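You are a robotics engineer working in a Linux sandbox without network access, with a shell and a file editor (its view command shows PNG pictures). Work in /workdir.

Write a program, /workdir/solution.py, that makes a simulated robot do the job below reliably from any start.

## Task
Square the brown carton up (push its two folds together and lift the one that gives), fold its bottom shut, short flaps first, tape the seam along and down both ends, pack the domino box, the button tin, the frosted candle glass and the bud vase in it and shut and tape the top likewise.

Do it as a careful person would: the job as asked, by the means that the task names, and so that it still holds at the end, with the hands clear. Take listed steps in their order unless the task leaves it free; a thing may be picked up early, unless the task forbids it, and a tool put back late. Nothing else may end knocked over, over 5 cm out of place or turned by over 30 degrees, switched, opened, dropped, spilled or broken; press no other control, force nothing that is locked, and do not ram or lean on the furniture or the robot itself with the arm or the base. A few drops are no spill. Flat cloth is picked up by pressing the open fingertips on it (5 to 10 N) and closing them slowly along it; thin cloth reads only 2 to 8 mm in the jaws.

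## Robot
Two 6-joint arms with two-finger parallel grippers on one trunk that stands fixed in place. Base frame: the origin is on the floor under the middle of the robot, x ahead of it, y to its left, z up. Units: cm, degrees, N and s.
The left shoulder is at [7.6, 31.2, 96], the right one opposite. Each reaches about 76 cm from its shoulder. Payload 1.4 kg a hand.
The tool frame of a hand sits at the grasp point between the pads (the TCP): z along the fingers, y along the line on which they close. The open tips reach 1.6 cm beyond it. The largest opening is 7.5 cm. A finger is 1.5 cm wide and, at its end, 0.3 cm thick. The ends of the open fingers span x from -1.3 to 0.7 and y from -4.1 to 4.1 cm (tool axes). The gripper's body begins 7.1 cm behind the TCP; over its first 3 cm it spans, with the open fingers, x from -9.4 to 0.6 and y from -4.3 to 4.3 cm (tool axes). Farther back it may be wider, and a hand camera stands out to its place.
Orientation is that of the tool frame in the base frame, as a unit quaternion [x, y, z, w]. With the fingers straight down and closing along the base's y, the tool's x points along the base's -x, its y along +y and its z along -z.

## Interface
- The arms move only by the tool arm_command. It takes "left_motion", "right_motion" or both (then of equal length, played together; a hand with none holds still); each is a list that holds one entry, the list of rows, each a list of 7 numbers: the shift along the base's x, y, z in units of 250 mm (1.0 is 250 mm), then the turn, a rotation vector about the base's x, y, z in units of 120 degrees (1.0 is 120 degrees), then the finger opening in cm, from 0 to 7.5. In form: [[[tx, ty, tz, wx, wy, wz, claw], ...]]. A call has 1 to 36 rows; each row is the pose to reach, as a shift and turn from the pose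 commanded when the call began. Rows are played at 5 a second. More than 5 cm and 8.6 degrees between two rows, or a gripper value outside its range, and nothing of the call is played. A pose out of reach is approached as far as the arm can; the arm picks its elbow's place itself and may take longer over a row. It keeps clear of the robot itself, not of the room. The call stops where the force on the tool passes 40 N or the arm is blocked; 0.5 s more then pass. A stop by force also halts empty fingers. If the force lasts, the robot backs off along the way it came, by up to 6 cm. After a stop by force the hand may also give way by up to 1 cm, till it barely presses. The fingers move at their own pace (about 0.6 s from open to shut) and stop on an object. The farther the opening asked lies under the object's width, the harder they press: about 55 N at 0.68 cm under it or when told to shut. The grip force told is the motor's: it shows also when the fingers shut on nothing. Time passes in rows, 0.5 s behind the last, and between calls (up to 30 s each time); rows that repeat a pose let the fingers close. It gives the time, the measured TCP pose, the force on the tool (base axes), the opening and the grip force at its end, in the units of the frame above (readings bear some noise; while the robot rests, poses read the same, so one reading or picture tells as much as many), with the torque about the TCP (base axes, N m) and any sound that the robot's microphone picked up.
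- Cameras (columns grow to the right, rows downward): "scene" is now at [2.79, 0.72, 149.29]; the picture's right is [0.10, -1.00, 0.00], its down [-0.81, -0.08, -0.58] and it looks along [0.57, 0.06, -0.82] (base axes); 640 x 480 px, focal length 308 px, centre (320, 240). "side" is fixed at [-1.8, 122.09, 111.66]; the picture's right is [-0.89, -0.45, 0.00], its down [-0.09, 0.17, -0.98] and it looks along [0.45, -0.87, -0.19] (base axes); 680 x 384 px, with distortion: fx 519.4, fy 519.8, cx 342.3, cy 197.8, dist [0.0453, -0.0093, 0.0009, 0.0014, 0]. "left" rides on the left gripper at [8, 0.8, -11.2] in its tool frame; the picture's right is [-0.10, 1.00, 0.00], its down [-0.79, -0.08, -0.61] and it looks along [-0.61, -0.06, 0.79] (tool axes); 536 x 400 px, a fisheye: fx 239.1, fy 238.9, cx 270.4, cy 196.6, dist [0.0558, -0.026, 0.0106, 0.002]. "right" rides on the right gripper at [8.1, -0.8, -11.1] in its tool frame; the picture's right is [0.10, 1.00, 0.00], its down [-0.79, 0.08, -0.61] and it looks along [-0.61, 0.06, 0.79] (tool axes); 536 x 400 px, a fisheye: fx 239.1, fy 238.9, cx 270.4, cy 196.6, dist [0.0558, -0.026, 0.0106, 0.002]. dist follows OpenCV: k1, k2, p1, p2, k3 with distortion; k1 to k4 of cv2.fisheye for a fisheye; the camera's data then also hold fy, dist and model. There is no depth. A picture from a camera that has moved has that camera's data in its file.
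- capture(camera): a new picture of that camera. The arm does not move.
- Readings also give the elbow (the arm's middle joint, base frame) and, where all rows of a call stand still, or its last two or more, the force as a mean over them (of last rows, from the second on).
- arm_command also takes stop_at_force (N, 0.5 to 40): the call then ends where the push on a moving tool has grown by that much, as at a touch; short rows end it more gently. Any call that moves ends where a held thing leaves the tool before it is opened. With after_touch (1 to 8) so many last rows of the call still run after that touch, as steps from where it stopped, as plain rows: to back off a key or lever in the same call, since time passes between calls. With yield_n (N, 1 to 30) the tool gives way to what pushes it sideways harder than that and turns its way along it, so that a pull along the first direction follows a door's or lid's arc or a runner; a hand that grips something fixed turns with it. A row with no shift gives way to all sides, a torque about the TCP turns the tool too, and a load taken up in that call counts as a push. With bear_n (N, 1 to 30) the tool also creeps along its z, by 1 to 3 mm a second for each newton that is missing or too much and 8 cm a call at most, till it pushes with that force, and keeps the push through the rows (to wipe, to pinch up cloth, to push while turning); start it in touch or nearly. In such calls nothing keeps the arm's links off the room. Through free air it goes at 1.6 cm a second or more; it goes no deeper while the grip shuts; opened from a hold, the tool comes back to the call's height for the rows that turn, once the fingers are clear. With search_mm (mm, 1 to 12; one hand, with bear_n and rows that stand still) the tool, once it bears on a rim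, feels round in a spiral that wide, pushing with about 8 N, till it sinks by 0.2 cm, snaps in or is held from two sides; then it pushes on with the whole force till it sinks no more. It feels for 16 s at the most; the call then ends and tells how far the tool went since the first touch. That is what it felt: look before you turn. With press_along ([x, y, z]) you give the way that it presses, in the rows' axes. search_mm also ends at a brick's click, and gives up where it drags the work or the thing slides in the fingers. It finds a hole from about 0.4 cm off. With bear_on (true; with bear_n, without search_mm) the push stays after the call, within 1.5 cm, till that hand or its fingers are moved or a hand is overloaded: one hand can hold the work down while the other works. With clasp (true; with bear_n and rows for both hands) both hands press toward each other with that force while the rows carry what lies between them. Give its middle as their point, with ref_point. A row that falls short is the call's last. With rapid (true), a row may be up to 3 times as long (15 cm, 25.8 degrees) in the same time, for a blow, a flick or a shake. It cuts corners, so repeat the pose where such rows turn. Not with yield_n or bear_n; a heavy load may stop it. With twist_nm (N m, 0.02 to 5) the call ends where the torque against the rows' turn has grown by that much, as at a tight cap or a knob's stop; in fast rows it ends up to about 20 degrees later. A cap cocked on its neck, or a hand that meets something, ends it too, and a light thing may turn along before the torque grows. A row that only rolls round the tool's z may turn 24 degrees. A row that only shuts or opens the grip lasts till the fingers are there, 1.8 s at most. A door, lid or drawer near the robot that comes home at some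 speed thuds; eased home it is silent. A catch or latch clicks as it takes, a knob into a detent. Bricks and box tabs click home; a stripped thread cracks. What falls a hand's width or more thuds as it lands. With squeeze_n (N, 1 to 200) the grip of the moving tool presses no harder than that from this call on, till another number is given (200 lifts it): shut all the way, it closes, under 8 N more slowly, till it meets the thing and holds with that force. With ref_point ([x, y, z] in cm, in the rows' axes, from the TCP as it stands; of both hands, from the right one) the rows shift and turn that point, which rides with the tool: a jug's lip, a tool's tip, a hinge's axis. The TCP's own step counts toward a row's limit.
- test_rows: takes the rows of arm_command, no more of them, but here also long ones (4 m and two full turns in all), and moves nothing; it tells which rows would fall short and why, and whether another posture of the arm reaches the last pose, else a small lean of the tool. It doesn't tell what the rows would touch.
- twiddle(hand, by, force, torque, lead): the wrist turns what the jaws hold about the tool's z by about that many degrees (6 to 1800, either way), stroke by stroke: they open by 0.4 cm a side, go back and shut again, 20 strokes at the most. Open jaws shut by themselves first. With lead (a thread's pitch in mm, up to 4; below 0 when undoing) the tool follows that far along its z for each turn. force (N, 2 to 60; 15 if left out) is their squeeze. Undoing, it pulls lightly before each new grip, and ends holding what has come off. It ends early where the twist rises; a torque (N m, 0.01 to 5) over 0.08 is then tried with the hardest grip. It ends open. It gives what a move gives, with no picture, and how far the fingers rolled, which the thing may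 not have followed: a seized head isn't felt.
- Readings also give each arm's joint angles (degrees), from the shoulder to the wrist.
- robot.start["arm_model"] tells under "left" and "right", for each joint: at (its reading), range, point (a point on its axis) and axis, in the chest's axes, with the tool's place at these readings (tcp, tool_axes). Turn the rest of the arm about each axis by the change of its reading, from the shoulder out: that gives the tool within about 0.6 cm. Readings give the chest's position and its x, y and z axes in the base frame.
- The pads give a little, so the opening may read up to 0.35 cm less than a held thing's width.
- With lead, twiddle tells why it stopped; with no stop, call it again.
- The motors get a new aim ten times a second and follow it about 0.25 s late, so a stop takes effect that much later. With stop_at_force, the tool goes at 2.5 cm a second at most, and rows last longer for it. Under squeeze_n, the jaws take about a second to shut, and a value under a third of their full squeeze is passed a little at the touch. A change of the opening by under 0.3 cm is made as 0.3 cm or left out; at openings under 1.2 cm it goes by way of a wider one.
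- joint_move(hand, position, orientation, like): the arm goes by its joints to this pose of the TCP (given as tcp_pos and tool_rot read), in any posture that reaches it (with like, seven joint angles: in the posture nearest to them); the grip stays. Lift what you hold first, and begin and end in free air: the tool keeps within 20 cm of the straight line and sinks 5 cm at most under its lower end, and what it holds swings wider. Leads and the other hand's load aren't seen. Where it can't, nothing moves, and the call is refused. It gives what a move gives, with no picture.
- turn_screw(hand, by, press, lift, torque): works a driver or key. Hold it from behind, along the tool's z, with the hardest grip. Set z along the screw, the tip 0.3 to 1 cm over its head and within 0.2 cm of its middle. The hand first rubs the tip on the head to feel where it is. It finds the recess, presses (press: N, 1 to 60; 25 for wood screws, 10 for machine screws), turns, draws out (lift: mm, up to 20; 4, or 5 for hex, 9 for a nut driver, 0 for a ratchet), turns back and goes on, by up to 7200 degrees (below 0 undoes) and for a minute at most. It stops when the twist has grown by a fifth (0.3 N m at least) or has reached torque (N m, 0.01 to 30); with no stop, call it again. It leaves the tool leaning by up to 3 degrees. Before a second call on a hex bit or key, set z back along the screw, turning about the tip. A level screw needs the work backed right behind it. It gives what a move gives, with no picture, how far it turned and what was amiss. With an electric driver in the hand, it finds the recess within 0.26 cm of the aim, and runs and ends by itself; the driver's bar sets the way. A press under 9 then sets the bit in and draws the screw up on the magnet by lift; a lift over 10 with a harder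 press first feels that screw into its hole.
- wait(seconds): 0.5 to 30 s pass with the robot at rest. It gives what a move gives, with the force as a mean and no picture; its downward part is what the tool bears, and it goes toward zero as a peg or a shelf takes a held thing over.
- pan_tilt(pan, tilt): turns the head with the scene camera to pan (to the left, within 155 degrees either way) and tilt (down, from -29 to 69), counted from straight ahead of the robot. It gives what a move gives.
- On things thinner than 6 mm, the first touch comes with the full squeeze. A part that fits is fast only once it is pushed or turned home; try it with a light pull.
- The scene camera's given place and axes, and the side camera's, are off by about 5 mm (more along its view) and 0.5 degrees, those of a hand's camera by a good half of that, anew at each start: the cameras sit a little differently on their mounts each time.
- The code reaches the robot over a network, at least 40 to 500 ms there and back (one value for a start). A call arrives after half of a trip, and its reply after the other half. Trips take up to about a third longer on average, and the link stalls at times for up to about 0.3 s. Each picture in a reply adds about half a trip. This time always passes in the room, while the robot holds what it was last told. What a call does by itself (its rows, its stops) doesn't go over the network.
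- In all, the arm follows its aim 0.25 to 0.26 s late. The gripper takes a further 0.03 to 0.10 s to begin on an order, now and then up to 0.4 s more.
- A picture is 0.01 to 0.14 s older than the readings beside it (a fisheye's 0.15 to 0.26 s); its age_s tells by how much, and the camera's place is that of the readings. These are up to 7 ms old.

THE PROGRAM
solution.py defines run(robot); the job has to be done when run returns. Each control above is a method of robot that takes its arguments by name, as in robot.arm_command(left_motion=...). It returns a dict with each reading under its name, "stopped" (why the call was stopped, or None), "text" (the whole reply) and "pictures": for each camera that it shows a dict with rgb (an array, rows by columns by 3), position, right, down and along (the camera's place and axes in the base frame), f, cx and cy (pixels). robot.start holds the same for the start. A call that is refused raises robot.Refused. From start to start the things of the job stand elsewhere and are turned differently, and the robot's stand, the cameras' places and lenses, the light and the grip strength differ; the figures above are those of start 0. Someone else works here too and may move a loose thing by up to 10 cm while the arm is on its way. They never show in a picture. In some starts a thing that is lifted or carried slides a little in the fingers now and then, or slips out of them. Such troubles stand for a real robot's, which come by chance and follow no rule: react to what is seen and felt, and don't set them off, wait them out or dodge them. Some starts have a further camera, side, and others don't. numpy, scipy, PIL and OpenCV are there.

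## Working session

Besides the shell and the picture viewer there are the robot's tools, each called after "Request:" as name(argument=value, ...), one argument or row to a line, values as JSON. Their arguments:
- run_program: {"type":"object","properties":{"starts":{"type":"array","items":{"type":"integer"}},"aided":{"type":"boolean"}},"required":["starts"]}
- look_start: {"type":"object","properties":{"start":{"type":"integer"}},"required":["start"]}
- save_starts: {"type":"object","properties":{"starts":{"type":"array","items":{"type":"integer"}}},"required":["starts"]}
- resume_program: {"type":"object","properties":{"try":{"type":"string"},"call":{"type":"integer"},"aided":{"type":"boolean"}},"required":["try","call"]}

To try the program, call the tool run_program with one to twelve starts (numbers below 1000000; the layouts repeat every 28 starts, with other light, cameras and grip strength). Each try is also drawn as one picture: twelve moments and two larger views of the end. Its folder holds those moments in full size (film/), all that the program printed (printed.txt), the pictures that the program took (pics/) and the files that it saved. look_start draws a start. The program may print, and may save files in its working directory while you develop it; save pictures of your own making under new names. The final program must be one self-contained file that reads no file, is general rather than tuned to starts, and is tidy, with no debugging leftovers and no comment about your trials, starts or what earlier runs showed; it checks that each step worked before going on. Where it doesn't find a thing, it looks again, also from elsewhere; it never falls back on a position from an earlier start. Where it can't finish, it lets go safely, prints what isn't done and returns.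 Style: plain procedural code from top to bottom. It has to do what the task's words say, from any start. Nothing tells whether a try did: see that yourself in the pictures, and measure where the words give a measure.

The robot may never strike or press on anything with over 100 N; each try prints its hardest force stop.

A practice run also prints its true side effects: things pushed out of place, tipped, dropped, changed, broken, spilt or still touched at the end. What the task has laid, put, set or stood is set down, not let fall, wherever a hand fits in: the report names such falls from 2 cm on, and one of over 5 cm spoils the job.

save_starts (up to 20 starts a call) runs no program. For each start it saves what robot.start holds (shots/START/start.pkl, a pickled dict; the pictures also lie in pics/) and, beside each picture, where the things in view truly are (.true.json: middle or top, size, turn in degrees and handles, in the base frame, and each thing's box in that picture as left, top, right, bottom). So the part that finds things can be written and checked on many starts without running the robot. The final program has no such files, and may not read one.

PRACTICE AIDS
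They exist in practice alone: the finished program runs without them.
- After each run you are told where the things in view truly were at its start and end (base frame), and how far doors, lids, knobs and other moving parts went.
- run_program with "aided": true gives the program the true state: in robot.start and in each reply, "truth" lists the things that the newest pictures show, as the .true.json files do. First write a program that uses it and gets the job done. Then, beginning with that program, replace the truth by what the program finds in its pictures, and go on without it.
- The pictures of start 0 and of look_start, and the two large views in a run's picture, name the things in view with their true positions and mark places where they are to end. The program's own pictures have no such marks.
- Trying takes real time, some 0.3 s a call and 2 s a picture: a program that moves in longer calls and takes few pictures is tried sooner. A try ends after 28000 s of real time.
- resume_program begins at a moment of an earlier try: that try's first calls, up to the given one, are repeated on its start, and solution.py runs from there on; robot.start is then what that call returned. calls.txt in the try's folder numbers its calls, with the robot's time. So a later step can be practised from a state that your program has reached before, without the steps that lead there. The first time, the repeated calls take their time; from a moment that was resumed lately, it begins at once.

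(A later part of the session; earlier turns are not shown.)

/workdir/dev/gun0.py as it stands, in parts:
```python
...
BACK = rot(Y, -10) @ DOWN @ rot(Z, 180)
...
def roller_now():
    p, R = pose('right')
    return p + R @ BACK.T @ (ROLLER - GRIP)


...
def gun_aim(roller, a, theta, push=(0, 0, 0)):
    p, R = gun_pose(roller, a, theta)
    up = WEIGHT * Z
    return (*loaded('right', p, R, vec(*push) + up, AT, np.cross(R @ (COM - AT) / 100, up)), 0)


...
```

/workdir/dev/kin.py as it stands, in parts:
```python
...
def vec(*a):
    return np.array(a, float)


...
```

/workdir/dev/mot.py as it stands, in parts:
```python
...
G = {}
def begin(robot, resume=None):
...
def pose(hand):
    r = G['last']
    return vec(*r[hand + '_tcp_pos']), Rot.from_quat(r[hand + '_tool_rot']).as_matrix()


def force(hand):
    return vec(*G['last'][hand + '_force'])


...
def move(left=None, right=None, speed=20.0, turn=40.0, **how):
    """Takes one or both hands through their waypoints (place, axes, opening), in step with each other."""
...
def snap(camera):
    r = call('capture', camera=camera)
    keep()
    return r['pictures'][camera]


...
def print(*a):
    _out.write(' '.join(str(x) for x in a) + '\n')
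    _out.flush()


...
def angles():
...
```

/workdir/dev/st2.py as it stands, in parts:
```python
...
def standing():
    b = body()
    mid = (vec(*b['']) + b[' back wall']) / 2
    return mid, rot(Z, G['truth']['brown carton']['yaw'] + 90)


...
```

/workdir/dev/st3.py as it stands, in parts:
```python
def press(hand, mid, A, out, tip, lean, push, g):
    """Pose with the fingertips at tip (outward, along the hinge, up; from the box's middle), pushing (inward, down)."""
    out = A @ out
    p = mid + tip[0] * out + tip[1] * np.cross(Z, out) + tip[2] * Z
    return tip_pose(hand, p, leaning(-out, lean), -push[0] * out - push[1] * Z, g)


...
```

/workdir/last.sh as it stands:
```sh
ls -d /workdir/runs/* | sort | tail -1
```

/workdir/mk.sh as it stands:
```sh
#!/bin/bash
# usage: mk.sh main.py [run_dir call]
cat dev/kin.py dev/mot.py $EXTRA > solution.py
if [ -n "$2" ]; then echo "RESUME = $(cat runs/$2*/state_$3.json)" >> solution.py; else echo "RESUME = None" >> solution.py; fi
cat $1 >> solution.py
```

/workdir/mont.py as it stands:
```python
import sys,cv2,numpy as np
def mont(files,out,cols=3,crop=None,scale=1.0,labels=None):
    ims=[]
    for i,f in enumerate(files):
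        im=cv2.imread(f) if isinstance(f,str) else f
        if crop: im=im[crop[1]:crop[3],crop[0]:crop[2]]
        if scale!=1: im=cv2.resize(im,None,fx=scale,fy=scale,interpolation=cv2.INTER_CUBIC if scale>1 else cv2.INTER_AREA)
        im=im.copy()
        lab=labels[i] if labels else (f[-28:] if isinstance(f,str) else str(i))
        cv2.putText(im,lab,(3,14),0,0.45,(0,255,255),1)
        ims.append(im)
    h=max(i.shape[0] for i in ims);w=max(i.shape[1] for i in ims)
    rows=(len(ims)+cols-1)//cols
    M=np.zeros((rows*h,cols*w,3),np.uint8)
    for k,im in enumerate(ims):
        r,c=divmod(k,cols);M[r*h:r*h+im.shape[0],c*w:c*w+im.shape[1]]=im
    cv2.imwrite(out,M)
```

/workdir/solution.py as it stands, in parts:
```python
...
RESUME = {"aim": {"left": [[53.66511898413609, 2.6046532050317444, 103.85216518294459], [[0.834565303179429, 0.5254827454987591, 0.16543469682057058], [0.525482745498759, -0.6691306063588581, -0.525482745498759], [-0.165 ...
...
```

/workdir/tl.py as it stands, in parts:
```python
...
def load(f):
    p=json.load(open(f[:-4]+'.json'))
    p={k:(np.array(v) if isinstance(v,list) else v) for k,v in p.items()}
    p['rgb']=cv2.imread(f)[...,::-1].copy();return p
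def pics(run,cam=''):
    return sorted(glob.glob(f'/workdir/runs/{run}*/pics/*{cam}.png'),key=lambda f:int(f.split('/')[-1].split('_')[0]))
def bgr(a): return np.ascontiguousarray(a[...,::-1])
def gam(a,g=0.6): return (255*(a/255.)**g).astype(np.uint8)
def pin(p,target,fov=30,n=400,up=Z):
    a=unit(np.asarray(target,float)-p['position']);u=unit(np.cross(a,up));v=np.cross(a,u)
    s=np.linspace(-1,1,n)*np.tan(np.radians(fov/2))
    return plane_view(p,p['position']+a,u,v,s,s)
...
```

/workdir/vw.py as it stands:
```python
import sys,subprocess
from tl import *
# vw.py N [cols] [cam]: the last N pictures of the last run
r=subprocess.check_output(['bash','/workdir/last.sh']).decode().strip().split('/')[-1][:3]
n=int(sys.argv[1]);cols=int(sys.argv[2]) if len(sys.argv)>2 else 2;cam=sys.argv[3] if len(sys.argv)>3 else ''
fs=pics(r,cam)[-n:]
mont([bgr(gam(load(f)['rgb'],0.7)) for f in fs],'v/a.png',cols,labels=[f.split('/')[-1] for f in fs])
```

Request:
resume_program(
  try="057_start30",
  call=86,
  aided=true,
)

```text
start 30: the program ran to its end; ended at 224 s after 48 calls; force stops 0; side effects: sold carton back bottom is still touched; tape gun is still touched; picture: runs/066_start30/film.png
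truly, at the start (base frame, cm): brown carton middle [45.9, 0.6, 74.2], turned -94.0 degrees; domino box middle [76.9, 38.0, 75.7], turned -177.0 degrees; brown carton inside top [41.4, 0.9, 81.8], turned -94.0 degrees; button tin middle [66.2, 24.9, 75.7], turned 152.0 degrees; frosted candle glass middle [71.4, -9.8, 77.2], turned 155.0 degrees; bud vase middle [73.3, -26.9, 77.6], turned -66.0 degrees; brown carton back bottom flap middle [35.9, -13.7, 75.1], turned to 0.0 degrees (shut 90.0, open 0.0); brown carton front bottom flap middle [37.0, 1.2, 74.2], turned to 0.0 degrees (shut 90.0, open 0.0); brown carton left bottom flap middle [37.6, 4.7, 74.8], turned to 0.0 degrees (shut 90.0, open 0.0); short shaker middle [42.5, 40.0, 76.7], turned -101.0 degrees; brown carton back wall middle [44.7, -14.4, 75.1], turned to 178.0 degrees (shut 90.0, open 0.0); brown carton left wall middle [46.1, 4.1, 74.8], turned to 2.0 degrees (shut 90.0, open 0.0); tall shaker middle [46.5, 26.0, 78.7], turned -81.0 degrees; brown carton back top flap middle [53.6, -15.0, 75.1], turned to 0.0 degrees (shut 90.0, open 0.0); brown carton front top flap middle [54.7, -0.1, 74.2], turned to 0.0 degrees (shut 90.0, open 0.0); brown carton left top flap middle [54.6, 3.4, 74.8], turned to 0.0 degrees (shut 90.0, open 0.0)
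truly, at the end (base frame, cm): brown carton middle [46.4, -8.7, 86.6], turned -15.0 degrees; domino box middle [76.9, 38.0, 75.7], turned -177.0 degrees; brown carton inside top [48.4, -1.3, 91.1], turned -15.0 degrees; button tin middle [66.2, 24.9, 75.7], turned 152.0 degrees; frosted candle glass middle [71.4, -9.8, 77.2], turned 155.0 degrees; bud vase middle [73.3, -26.9, 77.6], turned -66.0 degrees; brown carton back bottom flap middle [50.1, 2.3, 91.7], turned to 90.3 degrees (shut 90.0, open 0.0); red tape gun middle [32.1, 3.2, 104.1], turned -24.0 degrees; brown carton back wall middle [51.1, 6.0, 86.6], turned to 92.5 degrees (shut 90.0, open 0.0); brown carton right bottom flap middle [55.9, -3.1, 91.3], turned to 90.0 degrees (shut 90.0, open 0.0); brown carton front bottom flap middle [47.4, -5.0, 91.7], turned to 90.3 degrees (shut 90.0, open 0.0); brown carton left bottom flap middle [41.6, 0.4, 91.3], turned to 90.0 degrees (shut 90.0, open 0.0); brown carton right wall middle [59.5, -4.3, 86.6], turned to 87.5 degrees (shut 90.0, open 0.0); brown carton back top flap middle [51.0, 5.9, 77.8], turned to 1.0 degrees (shut 90.0, open 0.0); brown carton left wall middle [38.0, 1.6, 86.6], turned to 87.5 degrees (shut 90.0, open 0.0); brown carton right top flap middle [59.5, -4.3, 78.2], turned to 0.1 degrees (shut 90.0, open 0.0)
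truly, parts that move: brown carton back bottom flap turns from 90 (shut) to 0 (open) degrees: 0 at the start, 0 to 90.3 on the way, 90.3 at the end; brown carton front bottom flap turns from 90 (shut) to 0 (open) degrees: 0 at the start, 0 to 90.4 on the way, 90.3 at the end; brown carton left bottom flap turns from 90 (shut) to 0 (open) degrees: 0 at the start, 0 to 90 on the way, 90 at the end; brown carton back wall turns from 90 (shut) to 0 (open) degrees: 178 at the start, 92.5 to 178 on the way, 92.5 at the end; brown carton left wall turns from 90 (shut) to 0 (open) degrees: 2 at the start, 2 to 87.5 on the way, 87.5 at the end; brown carton back top flap turns from 90 (shut) to 0 (open) degrees: 0 at the start, 0 to 2 on the way, 1 at the end; brown carton front top flap turns from 90 (shut) to 0 (open) degrees: 0 at the start, -0.2 to 0.9 on the way, 0.7 at the end; brown carton left top flap turns from 90 (shut) to 0 (open) degrees: 0 at the start, 0 to 0 on the way, 0 at the end
```

```bash
cd /workdir && ./lg 62 190 | grep -v "red tape" | cut -c1-175 | tail -52; ./py vw.py 4 2
```

```text
#102 t=172.1 | R p[50.1 -49 79] e[-0.3 0.1 0.8] r[-0 1 1] F[1 0 1] g5.98/0 
#103 t=172.9 | R p[50.8 -49.3 78.1] e[0.1 -0.1 1.1] r[-1 0 1] F[-1 0 1] g5.98/0 
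#104 t=174.0 | R p[51.1 -49.5 76.7] e[0.4 -0.3 1.4] r[-1 -1 1] F[0 0 2] g5.98/0 
#105 t=176.6 | R p[51 -49.5 76.5] e[0.3 -0.2 1.1] r[-1 -1 0] F[3 -1 4] g2.18/31 
#106 t=179.0 | R p[49.9 -49.3 86] e[-0.8 -0.1 -3.4] r[-0 4 0] F[1 0 -6] g2.18/31 
 wall 87.5 bot FBLR 90 90 90 90 top 1 1 0 - C [46.4, -8.7, 86.6] -15.0 90 I [48.4, -1.3, 91.1] -15.0
OUT OF REACH right -4 [-32 51 35 92 79 100]
#108 t=180.5 | R p[50.2 -50 93.8] e[-0.5 -0.8 -3.6] r[-1 5 -1] F[6 -3 -5] g2.18/30 
OUT OF REACH right 0 [-1 54 23 44 41 5]
#109 t=188.2 | R p[65.5 -15.8 107] e[0.1 -1.7 -5] r[-2 9 -4] F[-1 -2 -4] g2.18/30 
#110 t=190.4 | R p[64.2 -5.6 112.6] e[0.4 -0.4 -4.3] r[-1 10 -2] F[-6 -1 -4] g2.18/31 
#112 t=192.3 | R p[65.1 -5.4 109.2] e[-0.1 -0.4 -2.5] r[-2 6 -2] F[-9 -1 -6] g2.18/30 
 roller [0.1 -15.9 2.9] theta 83 lean -1 yaw 0
 wall 87.5 bot FBLR 90 90 90 90 top 1 1 0 - C [46.4, -8.7, 86.6] -15.0 90 I [48.4, -1.3, 91.1] -15.0
#113 t=194.7 | R p[62.8 -4.6 105.7] e[4.9 -2.5 -2.8] r[-4 -10 -7] F[15 -1 -2] g2.21/32 
 roller [-0.3 -11.4 -0.3] theta 89 lean 0 yaw -1
 wall 87.5 bot FBLR 90 90 90 90 top 1 - 0 - C [46.4, -8.7, 86.6] -15.0 90 I [48.4, -1.3, 91.1] -15.0
#114 t=196.6 | R p[57.9 -2 112.4] e[0.4 -0.1 -2.4] r[-2 3 -2] F[-9 -2 -9] g2.18/31 ['heard: rip']
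 roller [0.5 -2.7 7.2] theta 99 lean -1 yaw -7
 wall 87.5 bot FBLR 90 90 90 90 top 1 1 0 - C [46.4, -8.7, 86.6] -15.0 90 I [48.4, -1.3, 91.1] -15.0
#115 t=198.0 | R p[59.8 -2.9 112.7] e[0.4 0.4 -5.2] r[-2 10 -0] F[7 2 -3] g2.18/31 
 roller [0.6 -7.2 6.8] theta 92 lean -1 yaw -5
 wall 87.5 bot FBLR 90 90 90 90 top 1 1 0 - C [46.4, -8.7, 86.6] -15.0 90 I [48.4, -1.3, 91.1] -15.0
#116 t=199.0 | R p[58.3 -3.5 112.3] e[-0 -0 -4.1] r[-1 10 -0] F[8 1 1] g2.18/31 
 roller [-0.5 -7.3 6.2] theta 88 lean 0 yaw -3
 wall 87.5 bot FBLR 90 90 90 90 top 1 1 0 - C [46.4, -8.7, 86.6] -15.0 90 I [48.4, -1.3, 91.1] -15.0
#119 t=200.6 | R p[56.2 -3.2 112.7] e[-0.7 -0.1 0] r[1 4 1] F[6 1 4] g2.18/31 
 roller [-0.6 -8.2 6.4] theta 79 lean 0 yaw -1
 wall 87.5 bot FBLR 90 90 90 90 top 1 1 0 - C [46.4, -8.7, 86.6] -15.0 90 I [48.4, -1.3, 91.1] -15.0
#120 t=202.9 | R p[50.1 -1.3 112.7] e[0.8 -0.5 0.1] r[-0 -1 -1] F[6 -0 3] g2.18/31 
 roller [-0.4 -3.4 6.6] theta 74 lean 0 yaw 1
 wall 87.5 bot FBLR 90 90 90 90 top 1 1 0 - C [46.4, -8.7, 86.6] -15.0 90 I [48.4, -1.3, 91.1] -15.0
#122 t=206.4 | L p[40.3 0.8 98.4] e[0.3 -0.1 -1.2] r[0 1 -1] F[1 0 -2] g3.47/0 
 wall 87.5 bot FBLR 90 90 90 90 top 1 - 0 - C [46.4, -8.7, 86.6] -15.0 90 I [48.4, -1.3, 91.1] -15.0
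#124 t=208.2 | L p[43.1 2.6 99.4] e[0 0 0] r[0 0 0] F[-3 3 -2] g5.95/0 ['left hand out of reach, approached as far as the arm can: row 5 (row 5: the arm would meet the other a
#125 t=212.8 | L p[52.3 4.7 93.4] e[2.8 -3.7 8.8] r[-13 -12 -2] F[0 -0 20] g5.92/0 
 wall 87.5 bot FBLR 90 90 90 90 top - 1 - 0 C [46.4, -8.7, 86.6] -15.0 90 I [48.4, -1.3, 91.1] -15.0
#126 t=217.8 | R p[29.5 5.2 109.6] e[0.3 0.4 1.2] r[1 -2 0] F[3 2 2] g2.18/30 ['heard: snap, rip, rip, rip, rip']
 roller [0.7 9.2 6.7] theta 46 lean 0 yaw 0
 wall 87.5 bot FBLR 90 90 90 90 top - 1 - 0 C [46.4, -8.7, 86.6] -15.0 90 I [48.4, -1.3, 91.1] -15.0
#129 t=219.4 | R p[26 5.7 108.4] e[0.2 0.5 1] r[1 -2 1] F[3 3 2] g2.18/31 ['heard: rip']
 roller [0.4 11.3 6.6] theta 41 lean 0 yaw -1
 wall 87.5 bot FBLR 90 90 90 90 top - 1 - 0 C [46.4, -8.7, 86.6] -15.0 90 I [48.4, -1.3, 91.1] -15.0
#130 t=220.6 | R p[24.8 5.6 107.8] e[-0.7 0.7 -1.3] r[-2 3 3] F[0 4 1] g2.18/31 
 roller [-0.2 11.4 6.8] theta 37 lean 0 yaw 1
 wall 87.5 bot FBLR 90 90 90 90 top - 1 - 0 C [46.4, -8.7, 86.6] -15.0 90 I [48.4, -1.3, 91.1] -15.0
#131 t=222.0 | R p[26.6 4.1 108.4] e[-0.6 0.2 -4] r[-6 7 1] F[1 1 -2] g2.18/30 ['heard: snap']
 roller [-2.4 8 8.9] theta 31 lean -2 yaw 7
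 wall 87.5 bot FBLR 90 90 90 90 top - 1 - 0 C [46.4, -8.7, 86.6] -15.0 90 I [48.4, -1.3, 91.1] -15.0
#132 t=223.5 | R p[27.5 5.7 105.8] e[-0.4 0 -2.4] r[-4 4 1] F[-0 -0 0] g2.18/30 
 roller [-0.3 7.2 6.8] theta 29 lean -4 yaw 7
 wall 87.5 bot FBLR 90 90 90 90 top - 1 - 0 C [46.4, -8.7, 86.6] -15.0 90 I [48.4, -1.3, 91.1] -15.0
```

View /workdir/v/a.png

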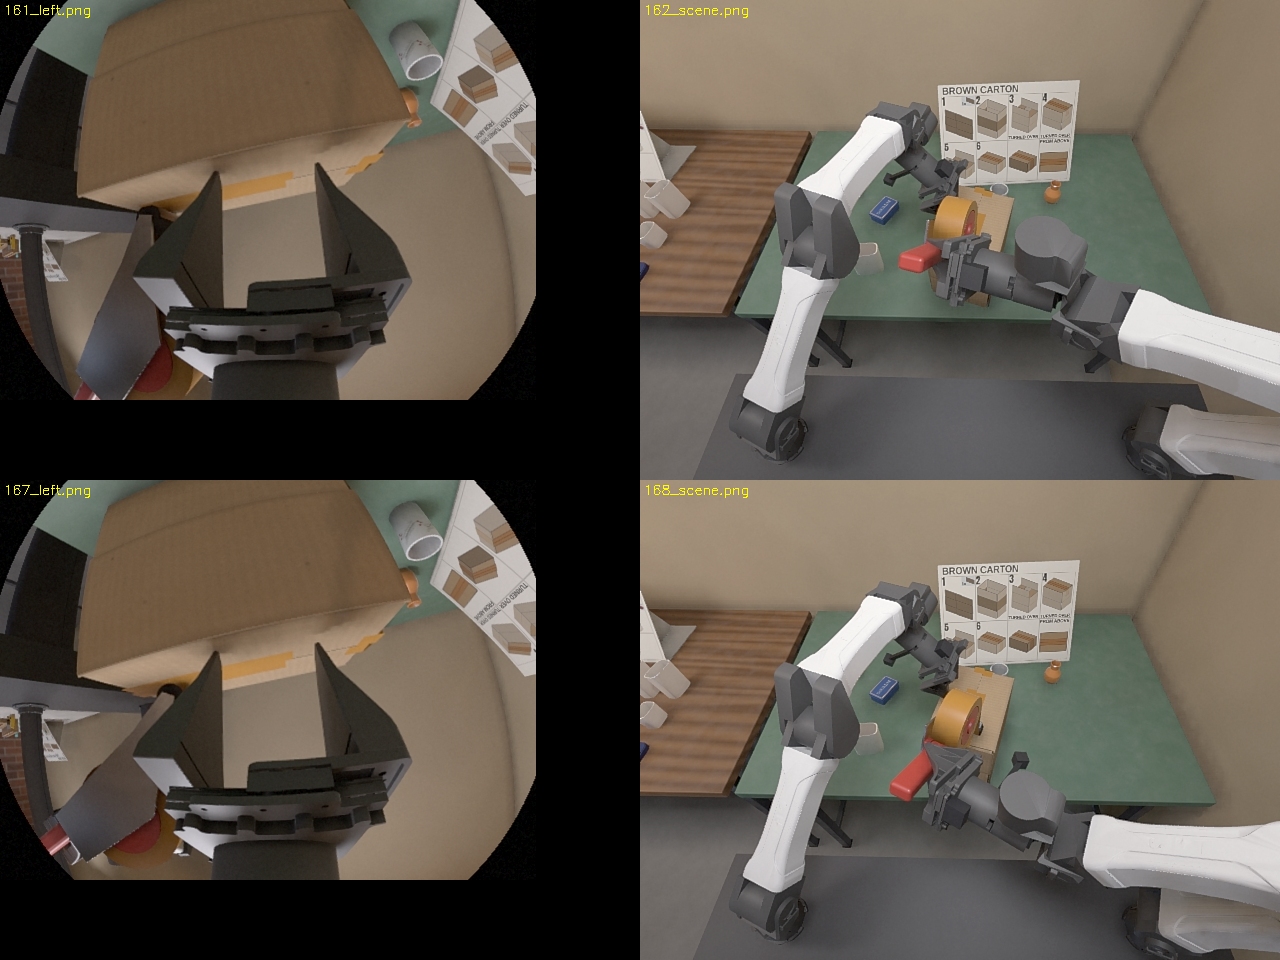

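```bash
cd /workdir && ./lg 200 230 | grep -v "red tape" | head -14 | cut -c1-200; ./py - <<'EOF'
from tl import *
fs=pics('066','left')
print([f.split('/')[-1] for f in fs])
p=load(fs[-1]); q=load(pics('066','scene')[-1])
mont([bgr(gam(pin(p,(52,-2,92),60,500),0.7)),bgr(gam(pin(q,(53,-2,92),16,500),0.7))],'v/a.png',2)
EOF
```

```text
#88 t=137.1 | L p[53.1 2.3 88.6] e[-0.1 0.3 -0.3] r[1 -1 -1] F[-7 2 -2] g7.00/0 | R p[38 -16.7 88.7] e[-0.2 -0.2 0] r[-0 1 -1] F[1 0 1] g7.00/0 
#89 t=140.9 | L p[46.8 8.8 87.8] e[0.3 2.1 -1.7] r[5 1 1] F[7 3 -0] g7.00/0 | R p[43.1 -9 89.2] e[-0.2 -2.1 -0.9] r[-3 2 -4] F[-5 -5 0] g7.00/0 
 wall 87.4 bot FBLR 47 51 89 89 top -0 1 0 - C [46.2, -8.7, 87.0] -16.0 91 I [48.4, -1.2, 91.3] -16.0
#90 t=143.5 | L p[48.3 12.2 100.5] e[0.1 -0.5 -1.2] r[-1 1 -0] F[0 -0 -2] g7.00/0 | R p[42 -12.6 100.6] e[0.4 0.1 -1.1] r[-1 1 -1] F[-0 2 -2] g7.00/0 
 wall 87.4 bot FBLR 47 51 89 89 top -0 1 - - C [46.4, -8.6, 86.6] -15.0 90 I [48.5, -1.2, 91.1] -15.0
#92 t=149.0 | L p[42.8 0.2 102.8] e[-0.1 -0.1 -0.9] r[2 2 -2] F[4 -3 2] g6.02/0 | R p[41.8 -37.7 97.4] e[-0.2 0.3 0.4] r[1 -1 1] F[-6 2 -2] g5.98/0 
#93 t=152.6 | L p[42.1 1 93.9] e[3.5 -2.5 5.2] r[-7 -10 1] F[1 -0 10] g6.02/0 
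 wall 87.4 bot FBLR 83 77 90 89 top -0 1 0 - C [46.4, -8.6, 86.6] -15.0 90 I [48.5, -1.2, 91.1] -15.0
#94 t=154.6 | L p[41.7 1 92.6] e[6.6 -5.2 8.7] r[-14 -19 1] F[-2 2 20] g3.50/1 
 wall 87.4 bot FBLR 90 89 90 90 top -0 2 0 - C [46.4, -8.6, 86.6] -15.0 90 I [48.4, -1.2, 91.1] -15.0
#96 t=156.4 | R p[46.4 -43.1 79.1] e[-0.3 0.3 0.9] r[1 0 -1] F[1 1 1] g5.98/0 
#97 t=157.6 | R p[47 -43.3 77] e[0.4 0.1 1.1] r[0 -1 -1] F[0 0 2] g5.98/0 
#98 t=160.2 | R p[47 -43.5 76.7] e[0.4 -0.1 0.8] r[-0 -1 -1] F[1 0 3] g2.21/30 
#99 t=163.3 | R p[48.3 -51.4 77.8] e[0.7 -0 1.3] r[-0 -2 0] F[-1 0 1] g2.18/30 
['150_left.png', '154_left.png', '161_left.png', '167_left.png']
```

View /workdir/v/a.png

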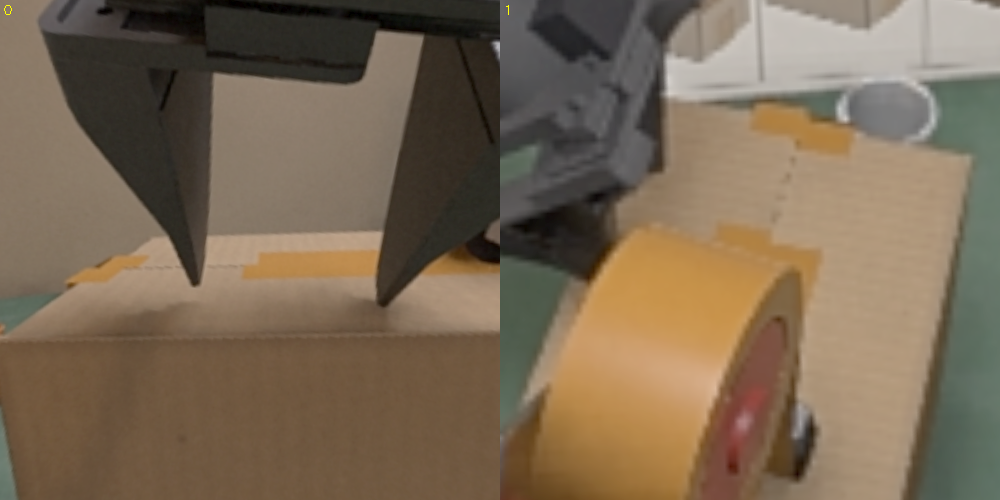

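```bash
cd /workdir
cat > dev/main.py <<'EOF'
def run(robot):
    begin(robot, RESUME)
    snap('scene')
    mid, A = standing()
    a = A[:, 1]
    side = [0.0]
    def go(l, u, th, H, V, speed=5):
        r = move(right=gun_aim(mid + side[0] * A[:, 0] + l * a + u * Z, a, th, H * a - V * Z), speed=speed, turn=20)
        at = A.T @ (roller_now() - mid)
        side[0] -= 0.5 * at[0]
        B = A.T @ pose('right')[1] @ BACK.T
        print('ROLL', np.round((l, u, th, H, V), 1), '->', at.round(1), 'th', round(np.degrees(np.arctan2(-B[2, 0], -B[1, 0]))), force('right').round(0), [t for t in r['text'].split('\n') if 'heard' in t or 'reach' in t])
        return at
    u = 0.5
    for _ in range(2):
        u -= 0.7 * (go(-15, u, 84, 0, 0)[2] - 0.5)
    at = go(-12.6, u, 84, 3, 0)
    at = go(-12.6, u, 84, 7, 0)
    while at[2] < 3.0 and u < 9:
        u += 1.0
        at = go(-12.6, u, 84, 7, 0)
    wall = at[1]
    at = go(-12.6, u, 84, 3, 0)
    while at[2] < 6.2 and u < 12:
        u += 0.8
        at = go(-12.6, u, 84, 2, 0)
    snap('left')
    at = go(-11.3, 6.7, 80, 0, 2)
    at = go(-11.3, 6.7, 78, 0, 6)
    for l in (-9, -6, -2):
        at = go(l, 6.7, 75, 0, 6)
    snap('left')
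    hold = lambda l, z, F, g: press('left', mid, A, Y, (l, 0, z), 45, (0, F), g)
    aside = lambda z, F: press('left', mid, A, X, (5.5, -2, z), 45, (0, F), 6)
    move(left=[hold(5, 6, 0, 3.5), hold(7, 9, 0, 3.5)], speed=8); angles()
    p, R, g = G['aim']['left']
    move(left=[(p + 12 * A[:, 0], R, 6), press('left', mid, A, X, (13, 0, 10), 45, (0, 0), 6)])
    move(left=[aside(8, 0), aside(6, 0), aside(6, 20)], speed=6); angles()
    at = go(9, 6.7, 42, 0, 6)
    l = 9
    while at[1] < 10.3 and l < 14:
        l += 0.8
        at = go(l, 6.7, 40, 0, 6)
    at = go(l, 6.7, 40, 0, 3)
    while at[2] > 5.3 and l < 17:
        l += 0.7
        at = go(l, 6.7, 40, 0, 3)
    snap('left')
    u = at[2] - 1.5
    at = go(12.6, u, 40, -2, 0)
    at = go(12.6, u, 40, -7, 0)
    while at[2] > 1.0 and u > -5:
        u -= 1.0
        at = go(12.6, u, 40, -7, 0)
    snap('left'); snap('scene'); angles()
    for th in (48, 55, 62):
        at = go(12.6, u, th, -7, 0)
    snap('left')
EOF
EXTRA="dev/st1.py dev/st2.py dev/st3.py dev/gun0.py" ./mk.sh dev/main.py 066 111
```

```text
(no output)
```

Request:
resume_program(
  try="066_start30",
  call=111,
  aided=true,
)

```text
start 30: the program ran to its end; ended at 250 s after 50 calls; force stops 0; side effects: sold carton back bottom is still touched; tape gun is still touched; picture: runs/067_start30/film.png
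truly, at the start (base frame, cm): brown carton middle [45.9, 0.6, 74.2], turned -94.0 degrees; domino box middle [76.9, 38.0, 75.7], turned -177.0 degrees; brown carton inside top [41.4, 0.9, 81.8], turned -94.0 degrees; button tin middle [66.2, 24.9, 75.7], turned 152.0 degrees; frosted candle glass middle [71.4, -9.8, 77.2], turned 155.0 degrees; bud vase middle [73.3, -26.9, 77.6], turned -66.0 degrees; brown carton back bottom flap middle [35.9, -13.7, 75.1], turned to 0.0 degrees (shut 90.0, open 0.0); brown carton front bottom flap middle [37.0, 1.2, 74.2], turned to 0.0 degrees (shut 90.0, open 0.0); brown carton left bottom flap middle [37.6, 4.7, 74.8], turned to 0.0 degrees (shut 90.0, open 0.0); short shaker middle [42.5, 40.0, 76.7], turned -101.0 degrees; brown carton back wall middle [44.7, -14.4, 75.1], turned to 178.0 degrees (shut 90.0, open 0.0); brown carton left wall middle [46.1, 4.1, 74.8], turned to 2.0 degrees (shut 90.0, open 0.0); tall shaker middle [46.5, 26.0, 78.7], turned -81.0 degrees; brown carton back top flap middle [53.6, -15.0, 75.1], turned to 0.0 degrees (shut 90.0, open 0.0); brown carton front top flap middle [54.7, -0.1, 74.2], turned to 0.0 degrees (shut 90.0, open 0.0); brown carton left top flap middle [54.6, 3.4, 74.8], turned to 0.0 degrees (shut 90.0, open 0.0)
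truly, at the end (base frame, cm): brown carton middle [46.4, -8.9, 86.6], turned -15.0 degrees; domino box middle [76.9, 38.0, 75.7], turned -177.0 degrees; brown carton inside top [48.4, -1.5, 91.1], turned -15.0 degrees; button tin middle [66.2, 24.9, 75.7], turned 152.0 degrees; frosted candle glass middle [71.4, -9.8, 77.2], turned 155.0 degrees; bud vase middle [73.3, -26.9, 77.6], turned -66.0 degrees; brown carton back bottom flap middle [50.0, 2.1, 91.7], turned to 90.0 degrees (shut 90.0, open 0.0); brown carton back wall middle [51.0, 5.8, 86.6], turned to 92.5 degrees (shut 90.0, open 0.0); red tape gun middle [39.6, -0.4, 106.2], turned -19.0 degrees; brown carton right bottom flap middle [55.8, -3.3, 91.3], turned to 90.0 degrees (shut 90.0, open 0.0); brown carton front bottom flap middle [47.4, -5.2, 91.7], turned to 90.3 degrees (shut 90.0, open 0.0); brown carton left bottom flap middle [41.5, 0.3, 91.3], turned to 90.0 degrees (shut 90.0, open 0.0); brown carton right wall middle [59.5, -4.5, 86.6], turned to 87.5 degrees (shut 90.0, open 0.0); brown carton back top flap middle [51.0, 5.8, 77.8], turned to -0.3 degrees (shut 90.0, open 0.0); brown carton left wall middle [37.9, 1.4, 86.6], turned to 87.5 degrees (shut 90.0, open 0.0); brown carton right top flap middle [59.5, -4.5, 78.2], turned to 0.1 degrees (shut 90.0, open 0.0)
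truly, parts that move: brown carton back bottom flap turns from 90 (shut) to 0 (open) degrees: 0 at the start, 0 to 90 on the way, 90 at the end; brown carton front bottom flap turns from 90 (shut) to 0 (open) degrees: 0 at the start, 0 to 90.3 on the way, 90.3 at the end; brown carton left bottom flap turns from 90 (shut) to 0 (open) degrees: 0 at the start, 0 to 90 on the way, 90 at the end; brown carton back wall turns from 90 (shut) to 0 (open) degrees: 178 at the start, 92.5 to 178 on the way, 92.5 at the end; brown carton left wall turns from 90 (shut) to 0 (open) degrees: 2 at the start, 2 to 87.5 on the way, 87.5 at the end; brown carton back top flap turns from 90 (shut) to 0 (open) degrees: 0 at the start, -0.3 to 2 on the way, -0.3 at the end; brown carton front top flap turns from 90 (shut) to 0 (open) degrees: 0 at the start, -0.2 to 0.9 on the way, 0.8 at the end; brown carton left top flap turns from 90 (shut) to 0 (open) degrees: 0 at the start, 0 to 0 on the way, 0 at the end
```

```bash
cd /workdir && ./lg 300 150 | grep -E "ROLL|wall|OUT|L p" | cut -c1-130; ./py vw.py 6 3
```

```text
ROLL [-15 0.5 84 0 0] -> [-0.2 -15.7 1.7] th 83 [2 -1 -3] []
ROLL [-15 -0.3 84 0 0] -> [-0.3 -15.5 -0.2] th 84 [7 1 -2] []
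ROLL [-12.6 0.2 84 3 0] -> [-0 -12.1 -0.7] th 86 [12 1 -3] []
ROLL [-12.6 0.2 84 7 0] -> [0.2 -11.5 -0.7] th 87 [12 -1 -4] []
ROLL [-12.6 1.2 84 7 0] -> [0.1 -11.3 -0.3] th 87 [4 -2 -7] []
ROLL [-12.6 2.2 84 7 0] -> [0.1 -11.2 0.8] th 87 [4 -2 -8] ['heard: rip']
ROLL [-12.6 3.2 84 7 0] -> [0 -11.2 2.7] th 86 [1 -2 -8] []
ROLL [-12.6 4.2 84 7 0] -> [0 -11.1 5.1] th 86 [-2 -4 -7] ['heard: rip']
ROLL [-12.6 4.2 84 3 0] -> [0.2 -11.3 5.7] th 85 [5 0 -1] []
ROLL [-12.6 5 84 2 0] -> [0 -10.8 6.6] th 85 [-10 -1 -8] []
ROLL [-11.3 6.7 80 0 2] -> [-0.6 -12.2 4.9] th 81 [10 0 -2] []
ROLL [-11.3 6.7 78 0 6] -> [-1.5 -12.1 2.2] th 81 [10 1 -2] []
ROLL [-9 6.7 75 0 6] -> [-1.2 -12 2.9] th 75 [11 -0 -2] []
ROLL [-6 6.7 75 0 6] -> [-0.9 -11.7 3.9] th 70 [13 -0 -2] []
ROLL [-2 6.7 75 0 6] -> [2.2 -3.7 6.7] th 73 [6 2 3] ['heard: rip']
#130 t=212.4 | L p[41.1 0.5 95.5] e[0.1 -0.2 -1.1] r[0 1 -1] F[0 1 -2] g3.47/0 
 wall 87.5 bot FBLR 90 90 90 90 top 1 - 0 - C [46.4, -8.7, 86.6] -15.0 90 I [48.4, -1.3, 91.1] -15.0
#131 t=216.0 | L p[53 12.2 98.2] e[0.8 -0.1 0.5] r[0 -2 2] F[-7 -0 -3] g5.95/0 
#132 t=220.2 | L p[52.1 5.5 93.4] e[2.7 -3 8.8] r[-13 -10 0] F[2 1 20] g5.92/0 
 wall 87.5 bot FBLR 90 90 90 90 top - 0 - 0 C [46.4, -8.8, 86.6] -15.0 90 I [48.4, -1.4, 91.1] -15.0
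ROLL [9 6.7 42 0 6] -> [1.3 9.1 6.7] th 43 [3 2 2] ['heard: rip, rip, rip, rip']
ROLL [9.8 6.7 40 0 6] -> [0.7 9.9 6.7] th 41 [2 2 2] []
ROLL [10.6 6.7 40 0 6] -> [0.4 10.6 6.7] th 41 [2 2 1] []
ROLL [10.6 6.7 40 0 3] -> [0.1 10.6 6.9] th 40 [1 4 -2] []
ROLL [11.3 6.7 40 0 3] -> [0.3 11.4 6.9] th 40 [3 4 -1] []
ROLL [12 6.7 40 0 3] -> [0.1 12.6 6.1] th 41 [1 2 -3] []
ROLL [12.7 6.7 40 0 3] -> [-0.4 13.3 5.4] th 41 [2 5 -2] []
ROLL [13.4 6.7 40 0 3] -> [-0.4 13.9 5.4] th 41 [2 4 -4] []
ROLL [14.1 6.7 40 0 3] -> [-0.3 14.7 5.3] th 41 [2 2 -4] []
ROLL [14.8 6.7 40 0 3] -> [-0.3 15.4 5.3] th 41 [1 0 -4] []
ROLL [15.5 6.7 40 0 3] -> [-0.2 16.2 5.3] th 41 [0 0 -4] []
ROLL [12.6 3.8 40 -2 0] -> [0.4 11.1 7] th 38 [0 0 -1] []
ROLL [12.6 3.8 40 -7 0] -> [-1.8 7.8 8.5] th 33 [-0 0 -1] []
ROLL [12.6 2.8 40 -7 0] -> [-1.1 7.5 7.5] th 32 [-0 -1 -2] []
ROLL [12.6 1.8 40 -7 0] -> [-0.4 7.4 6.9] th 32 [-0 0 -1] []
ROLL [12.6 0.8 40 -7 0] -> [0.2 7 6.8] th 31 [1 -1 0] []
ROLL [12.6 -0.2 40 -7 0] -> [0.4 6.7 6.9] th 30 [-0 0 1] []
ROLL [12.6 -1.2 40 -7 0] -> [0.6 6.4 6.9] th 29 [-1 -0 2] []
ROLL [12.6 -2.2 40 -7 0] -> [0.6 6.2 6.9] th 28 [-1 1 2] []
ROLL [12.6 -3.2 40 -7 0] -> [0.6 6 6.8] th 27 [-0 0 2] ['heard: rip']
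ROLL [12.6 -4.2 40 -7 0] -> [0.6 5.9 6.9] th 26 [-1 -0 3] []
ROLL [12.6 -5.2 40 -7 0] -> [0.6 5.7 6.8] th 25 [-2 0 5] ['heard: rip']
 wall 87.5 bot FBLR 90 90 90 90 top - -0 - 0 C [46.4, -8.9, 86.6] -15.0 90 I [48.4, -1.4, 91.1] -15.0
ROLL [12.6 -5.2 48 -7 0] -> [0.2 3.7 7] th 30 [-1 0 -2] []
ROLL [12.6 -5.2 55 -7 0] -> [0.7 2.5 7.1] th 35 [-1 0 -3] ['heard: rip']
ROLL [12.6 -5.2 62 -7 0] -> [1.1 1.3 7.2] th 40 [-1 -1 -3] []
```

View /workdir/v/a.png

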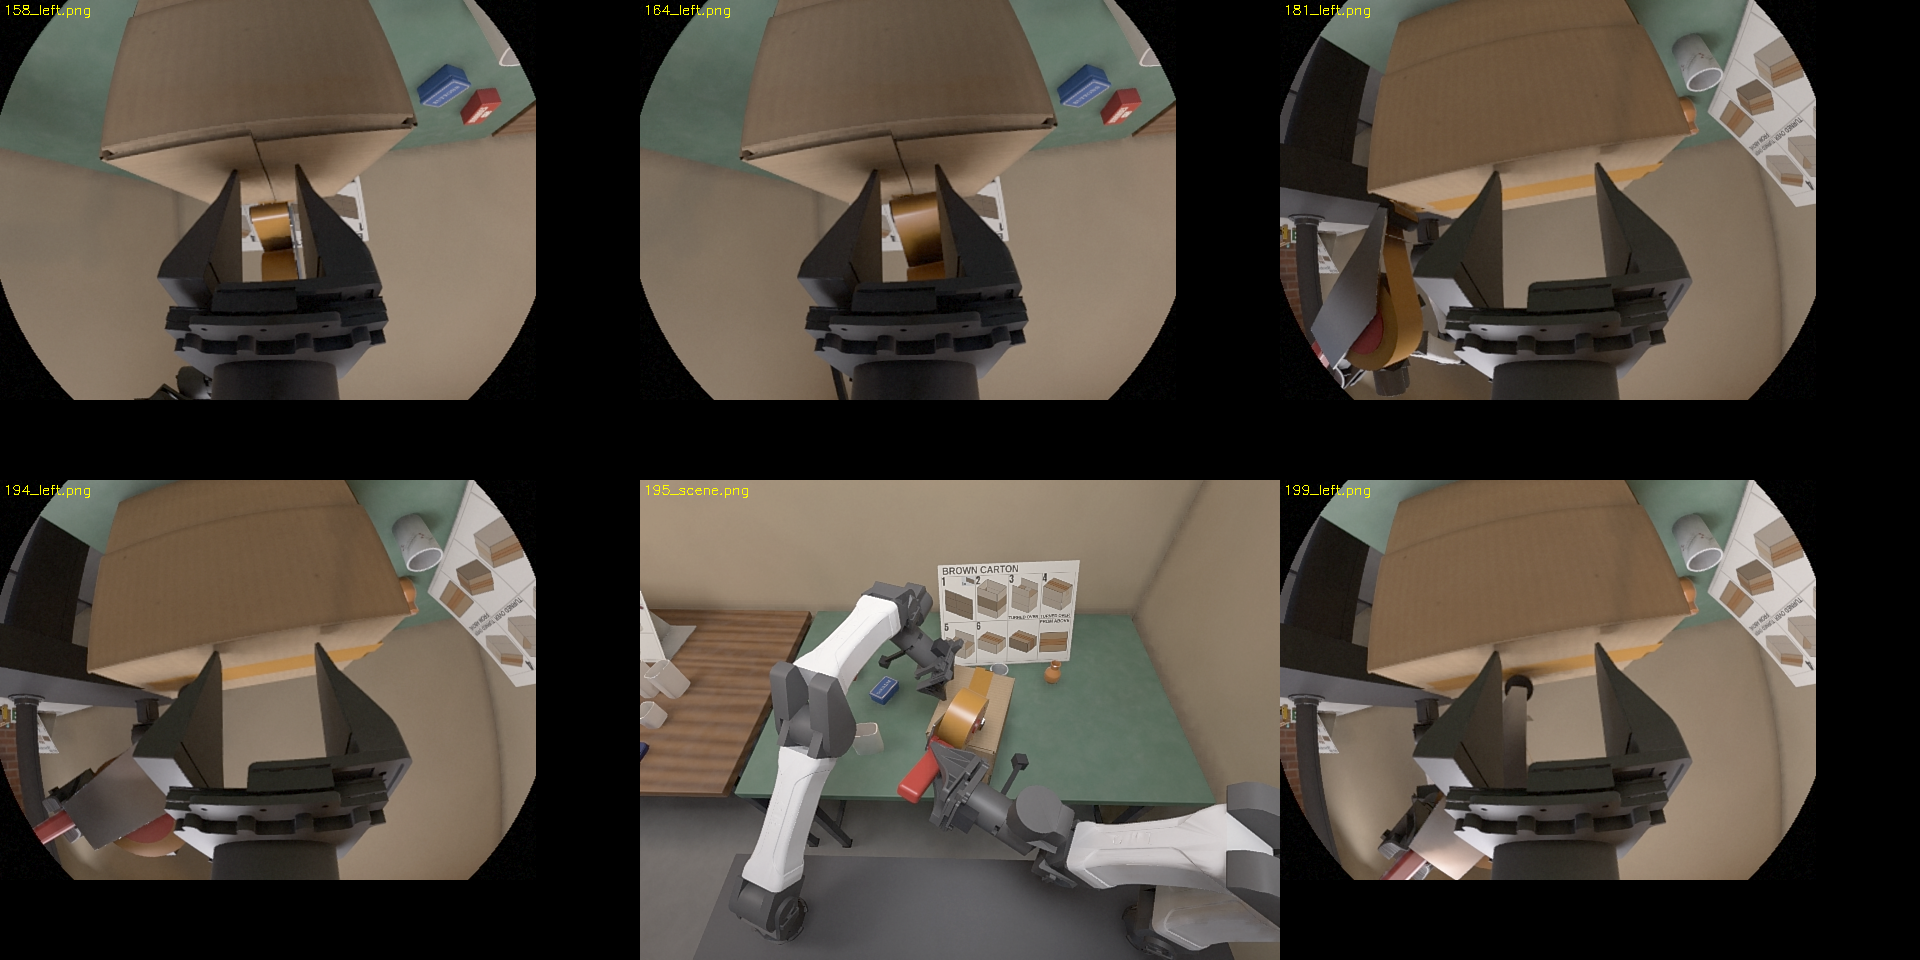

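```bash
cd /workdir && cat > dev/main.py <<'EOF'
def run(robot):
    begin(robot, RESUME)
    snap('scene')
    mid, A = standing()
    a = A[:, 1]
    bias = np.zeros(3)
    def go(l, u, th, H, V, free='lu', speed=5):
        r = move(right=gun_aim(mid + A @ (vec(0, l, u) + bias), a, th, H * a - V * Z), speed=speed, turn=20)
        at = A.T @ (roller_now() - mid)
        bias[:] += 0.6 * np.clip(vec(0, l, u) - at, -2, 2) * vec(0.7, 'l' in free, 'u' in free)
        B = A.T @ pose('right')[1] @ BACK.T
        print('ROLL', np.round((l, u, th, H, V), 1), '->', at.round(1), 'th', round(np.degrees(np.arctan2(-B[2, 0], -B[1, 0]))), 'b', bias.round(1), [t for t in r['text'].split('\n') if 'heard' in t or 'reach' in t])
        return at
    go(-15, 0.5, 84, 0, 0, '')
    go(-14, 0.5, 84, 0, 0, 'u')
    go(-12.6, 0.5, 84, 7, 0, '')
    for u in (1.5, 2.5, 3.2, 3.5, 3.5):
        if go(-12.6, u, 84, 7, 0, 'u')[2] > 2.6: break
    go(-12.6, 4.5, 84, 3, 0, '')
    for _ in range(5):
        if go(-12.6, 6.9, 82, 1.5, 0, 'u')[2] > 6.4: break
    for _ in range(5):
        if go(-9.8, 6.9, 78, 0, 1, 'l')[1] > -10.3: break
    bias[2] = 0
    go(-9.3, 6.7, 75, 0, 7, 'l')
    go(-2, 6.7, 72, 0, 7, 'l')
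    hold = lambda l, z, F, g: press('left', mid, A, Y, (l, 0, z), 45, (0, F), g)
    aside = lambda z, F: press('left', mid, A, X, (5.5, -2, z), 45, (0, F), 6)
    move(left=[hold(5, 6, 0, 3.5), hold(7, 9, 0, 3.5)], speed=8); angles()
    p, R, g = G['aim']['left']
    move(left=[(p + 12 * A[:, 0], R, 6), press('left', mid, A, X, (13, 0, 10), 45, (0, 0), 6)])
    move(left=[aside(8, 0), aside(6, 0), aside(6, 20)], speed=6); angles()
    go(5, 6.7, 52, 0, 7, 'l')
    go(10.6, 6.7, 42, 0, 7, 'l')
    go(11.5, 6.7, 40, 0, 4, 'l')
    for _ in range(5):
        if go(13.0, 6.7, 40, 0, 4, 'l')[1] > 12.6: break
    for _ in range(5):
        if go(12.8, 3.6, 40, 0, 0, 'u')[2] < 4.0: break
    snap('left')
    go(12.6, 3.4, 40, -3, 0, 'u')
    go(12.6, 3.2, 40, -7, 0, 'u')
    for u in (2, 1, 0.3, 0.3, 0.3):
        if go(12.6, u, 40, -7, 0, 'u')[2] < 0.8: break
    snap('left'); angles()
    for th in (48, 55, 62, 68):
        go(12.6, 0.5, th, -7, 0, 'u')
    snap('left')
    go(17, 0.5, 55, 0, 0, '')
    snap('left')
    go(20, 12, 65, 0, 0, '')
    snap('scene')
EOF
EXTRA="dev/st1.py dev/st2.py dev/st3.py dev/gun0.py" ./mk.sh dev/main.py 066 111
```

```text
(no output)
```

Request:
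resume_program(
  try="066_start30",
  call=111,
  aided=true,
)

```text
start 30: the program ran to its end; ended at 245 s after 37 calls; force stops 0; side effects: sold carton back bottom is still touched; tape gun is still touched; picture: runs/068_start30/film.png
truly, at the start (base frame, cm): brown carton middle [45.9, 0.6, 74.2], turned -94.0 degrees; domino box middle [76.9, 38.0, 75.7], turned -177.0 degrees; brown carton inside top [41.4, 0.9, 81.8], turned -94.0 degrees; button tin middle [66.2, 24.9, 75.7], turned 152.0 degrees; frosted candle glass middle [71.4, -9.8, 77.2], turned 155.0 degrees; bud vase middle [73.3, -26.9, 77.6], turned -66.0 degrees; brown carton back bottom flap middle [35.9, -13.7, 75.1], turned to 0.0 degrees (shut 90.0, open 0.0); brown carton front bottom flap middle [37.0, 1.2, 74.2], turned to 0.0 degrees (shut 90.0, open 0.0); brown carton left bottom flap middle [37.6, 4.7, 74.8], turned to 0.0 degrees (shut 90.0, open 0.0); short shaker middle [42.5, 40.0, 76.7], turned -101.0 degrees; brown carton back wall middle [44.7, -14.4, 75.1], turned to 178.0 degrees (shut 90.0, open 0.0); brown carton left wall middle [46.1, 4.1, 74.8], turned to 2.0 degrees (shut 90.0, open 0.0); tall shaker middle [46.5, 26.0, 78.7], turned -81.0 degrees; brown carton back top flap middle [53.6, -15.0, 75.1], turned to 0.0 degrees (shut 90.0, open 0.0); brown carton front top flap middle [54.7, -0.1, 74.2], turned to 0.0 degrees (shut 90.0, open 0.0); brown carton left top flap middle [54.6, 3.4, 74.8], turned to 0.0 degrees (shut 90.0, open 0.0)
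truly, at the end (base frame, cm): brown carton middle [48.2, -9.2, 86.6], turned -12.0 degrees; domino box middle [76.9, 38.0, 75.7], turned -177.0 degrees; brown carton inside top [49.7, -1.6, 91.1], turned -12.0 degrees; button tin middle [66.2, 24.9, 75.7], turned 152.0 degrees; frosted candle glass middle [71.4, -9.8, 77.2], turned 155.0 degrees; bud vase middle [73.3, -26.9, 77.6], turned -66.0 degrees; brown carton back bottom flap middle [51.1, 2.0, 91.7], turned to 90.3 degrees (shut 90.0, open 0.0); brown carton back wall middle [51.9, 5.8, 86.6], turned to 92.4 degrees (shut 90.0, open 0.0); red tape gun middle [28.9, 2.6, 109.8], turned -19.0 degrees; brown carton right bottom flap middle [57.3, -3.0, 91.3], turned to 90.0 degrees (shut 90.0, open 0.0); brown carton front bottom flap middle [49.0, -5.4, 91.7], turned to 90.3 degrees (shut 90.0, open 0.0); brown carton left bottom flap middle [42.8, -0.3, 91.3], turned to 90.0 degrees (shut 90.0, open 0.0); brown carton right wall middle [61.0, -4.0, 86.6], turned to 87.6 degrees (shut 90.0, open 0.0); brown carton left wall middle [39.1, 0.6, 86.6], turned to 87.6 degrees (shut 90.0, open 0.0); brown carton back top flap middle [51.9, 5.7, 77.8], turned to 0.9 degrees (shut 90.0, open 0.0); brown carton right top flap middle [61.0, -4.0, 78.2], turned to 0.1 degrees (shut 90.0, open 0.0)
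truly, parts that move: brown carton back bottom flap turns from 90 (shut) to 0 (open) degrees: 0 at the start, 0 to 90.3 on the way, 90.3 at the end; brown carton front bottom flap turns from 90 (shut) to 0 (open) degrees: 0 at the start, 0 to 90.4 on the way, 90.3 at the end; brown carton left bottom flap turns from 90 (shut) to 0 (open) degrees: 0 at the start, 0 to 90.5 on the way, 90 at the end; brown carton back wall turns from 90 (shut) to 0 (open) degrees: 178 at the start, 92.4 to 178 on the way, 92.4 at the end; brown carton left wall turns from 90 (shut) to 0 (open) degrees: 2 at the start, 2 to 87.6 on the way, 87.6 at the end; brown carton back top flap turns from 90 (shut) to 0 (open) degrees: 0 at the start, 0 to 1 on the way, 0.9 at the end; brown carton front top flap turns from 90 (shut) to 0 (open) degrees: 0 at the start, 0 to 1 on the way, 1 at the end; brown carton left top flap turns from 90 (shut) to 0 (open) degrees: 0 at the start, 0 to 0 on the way, 0 at the end
```

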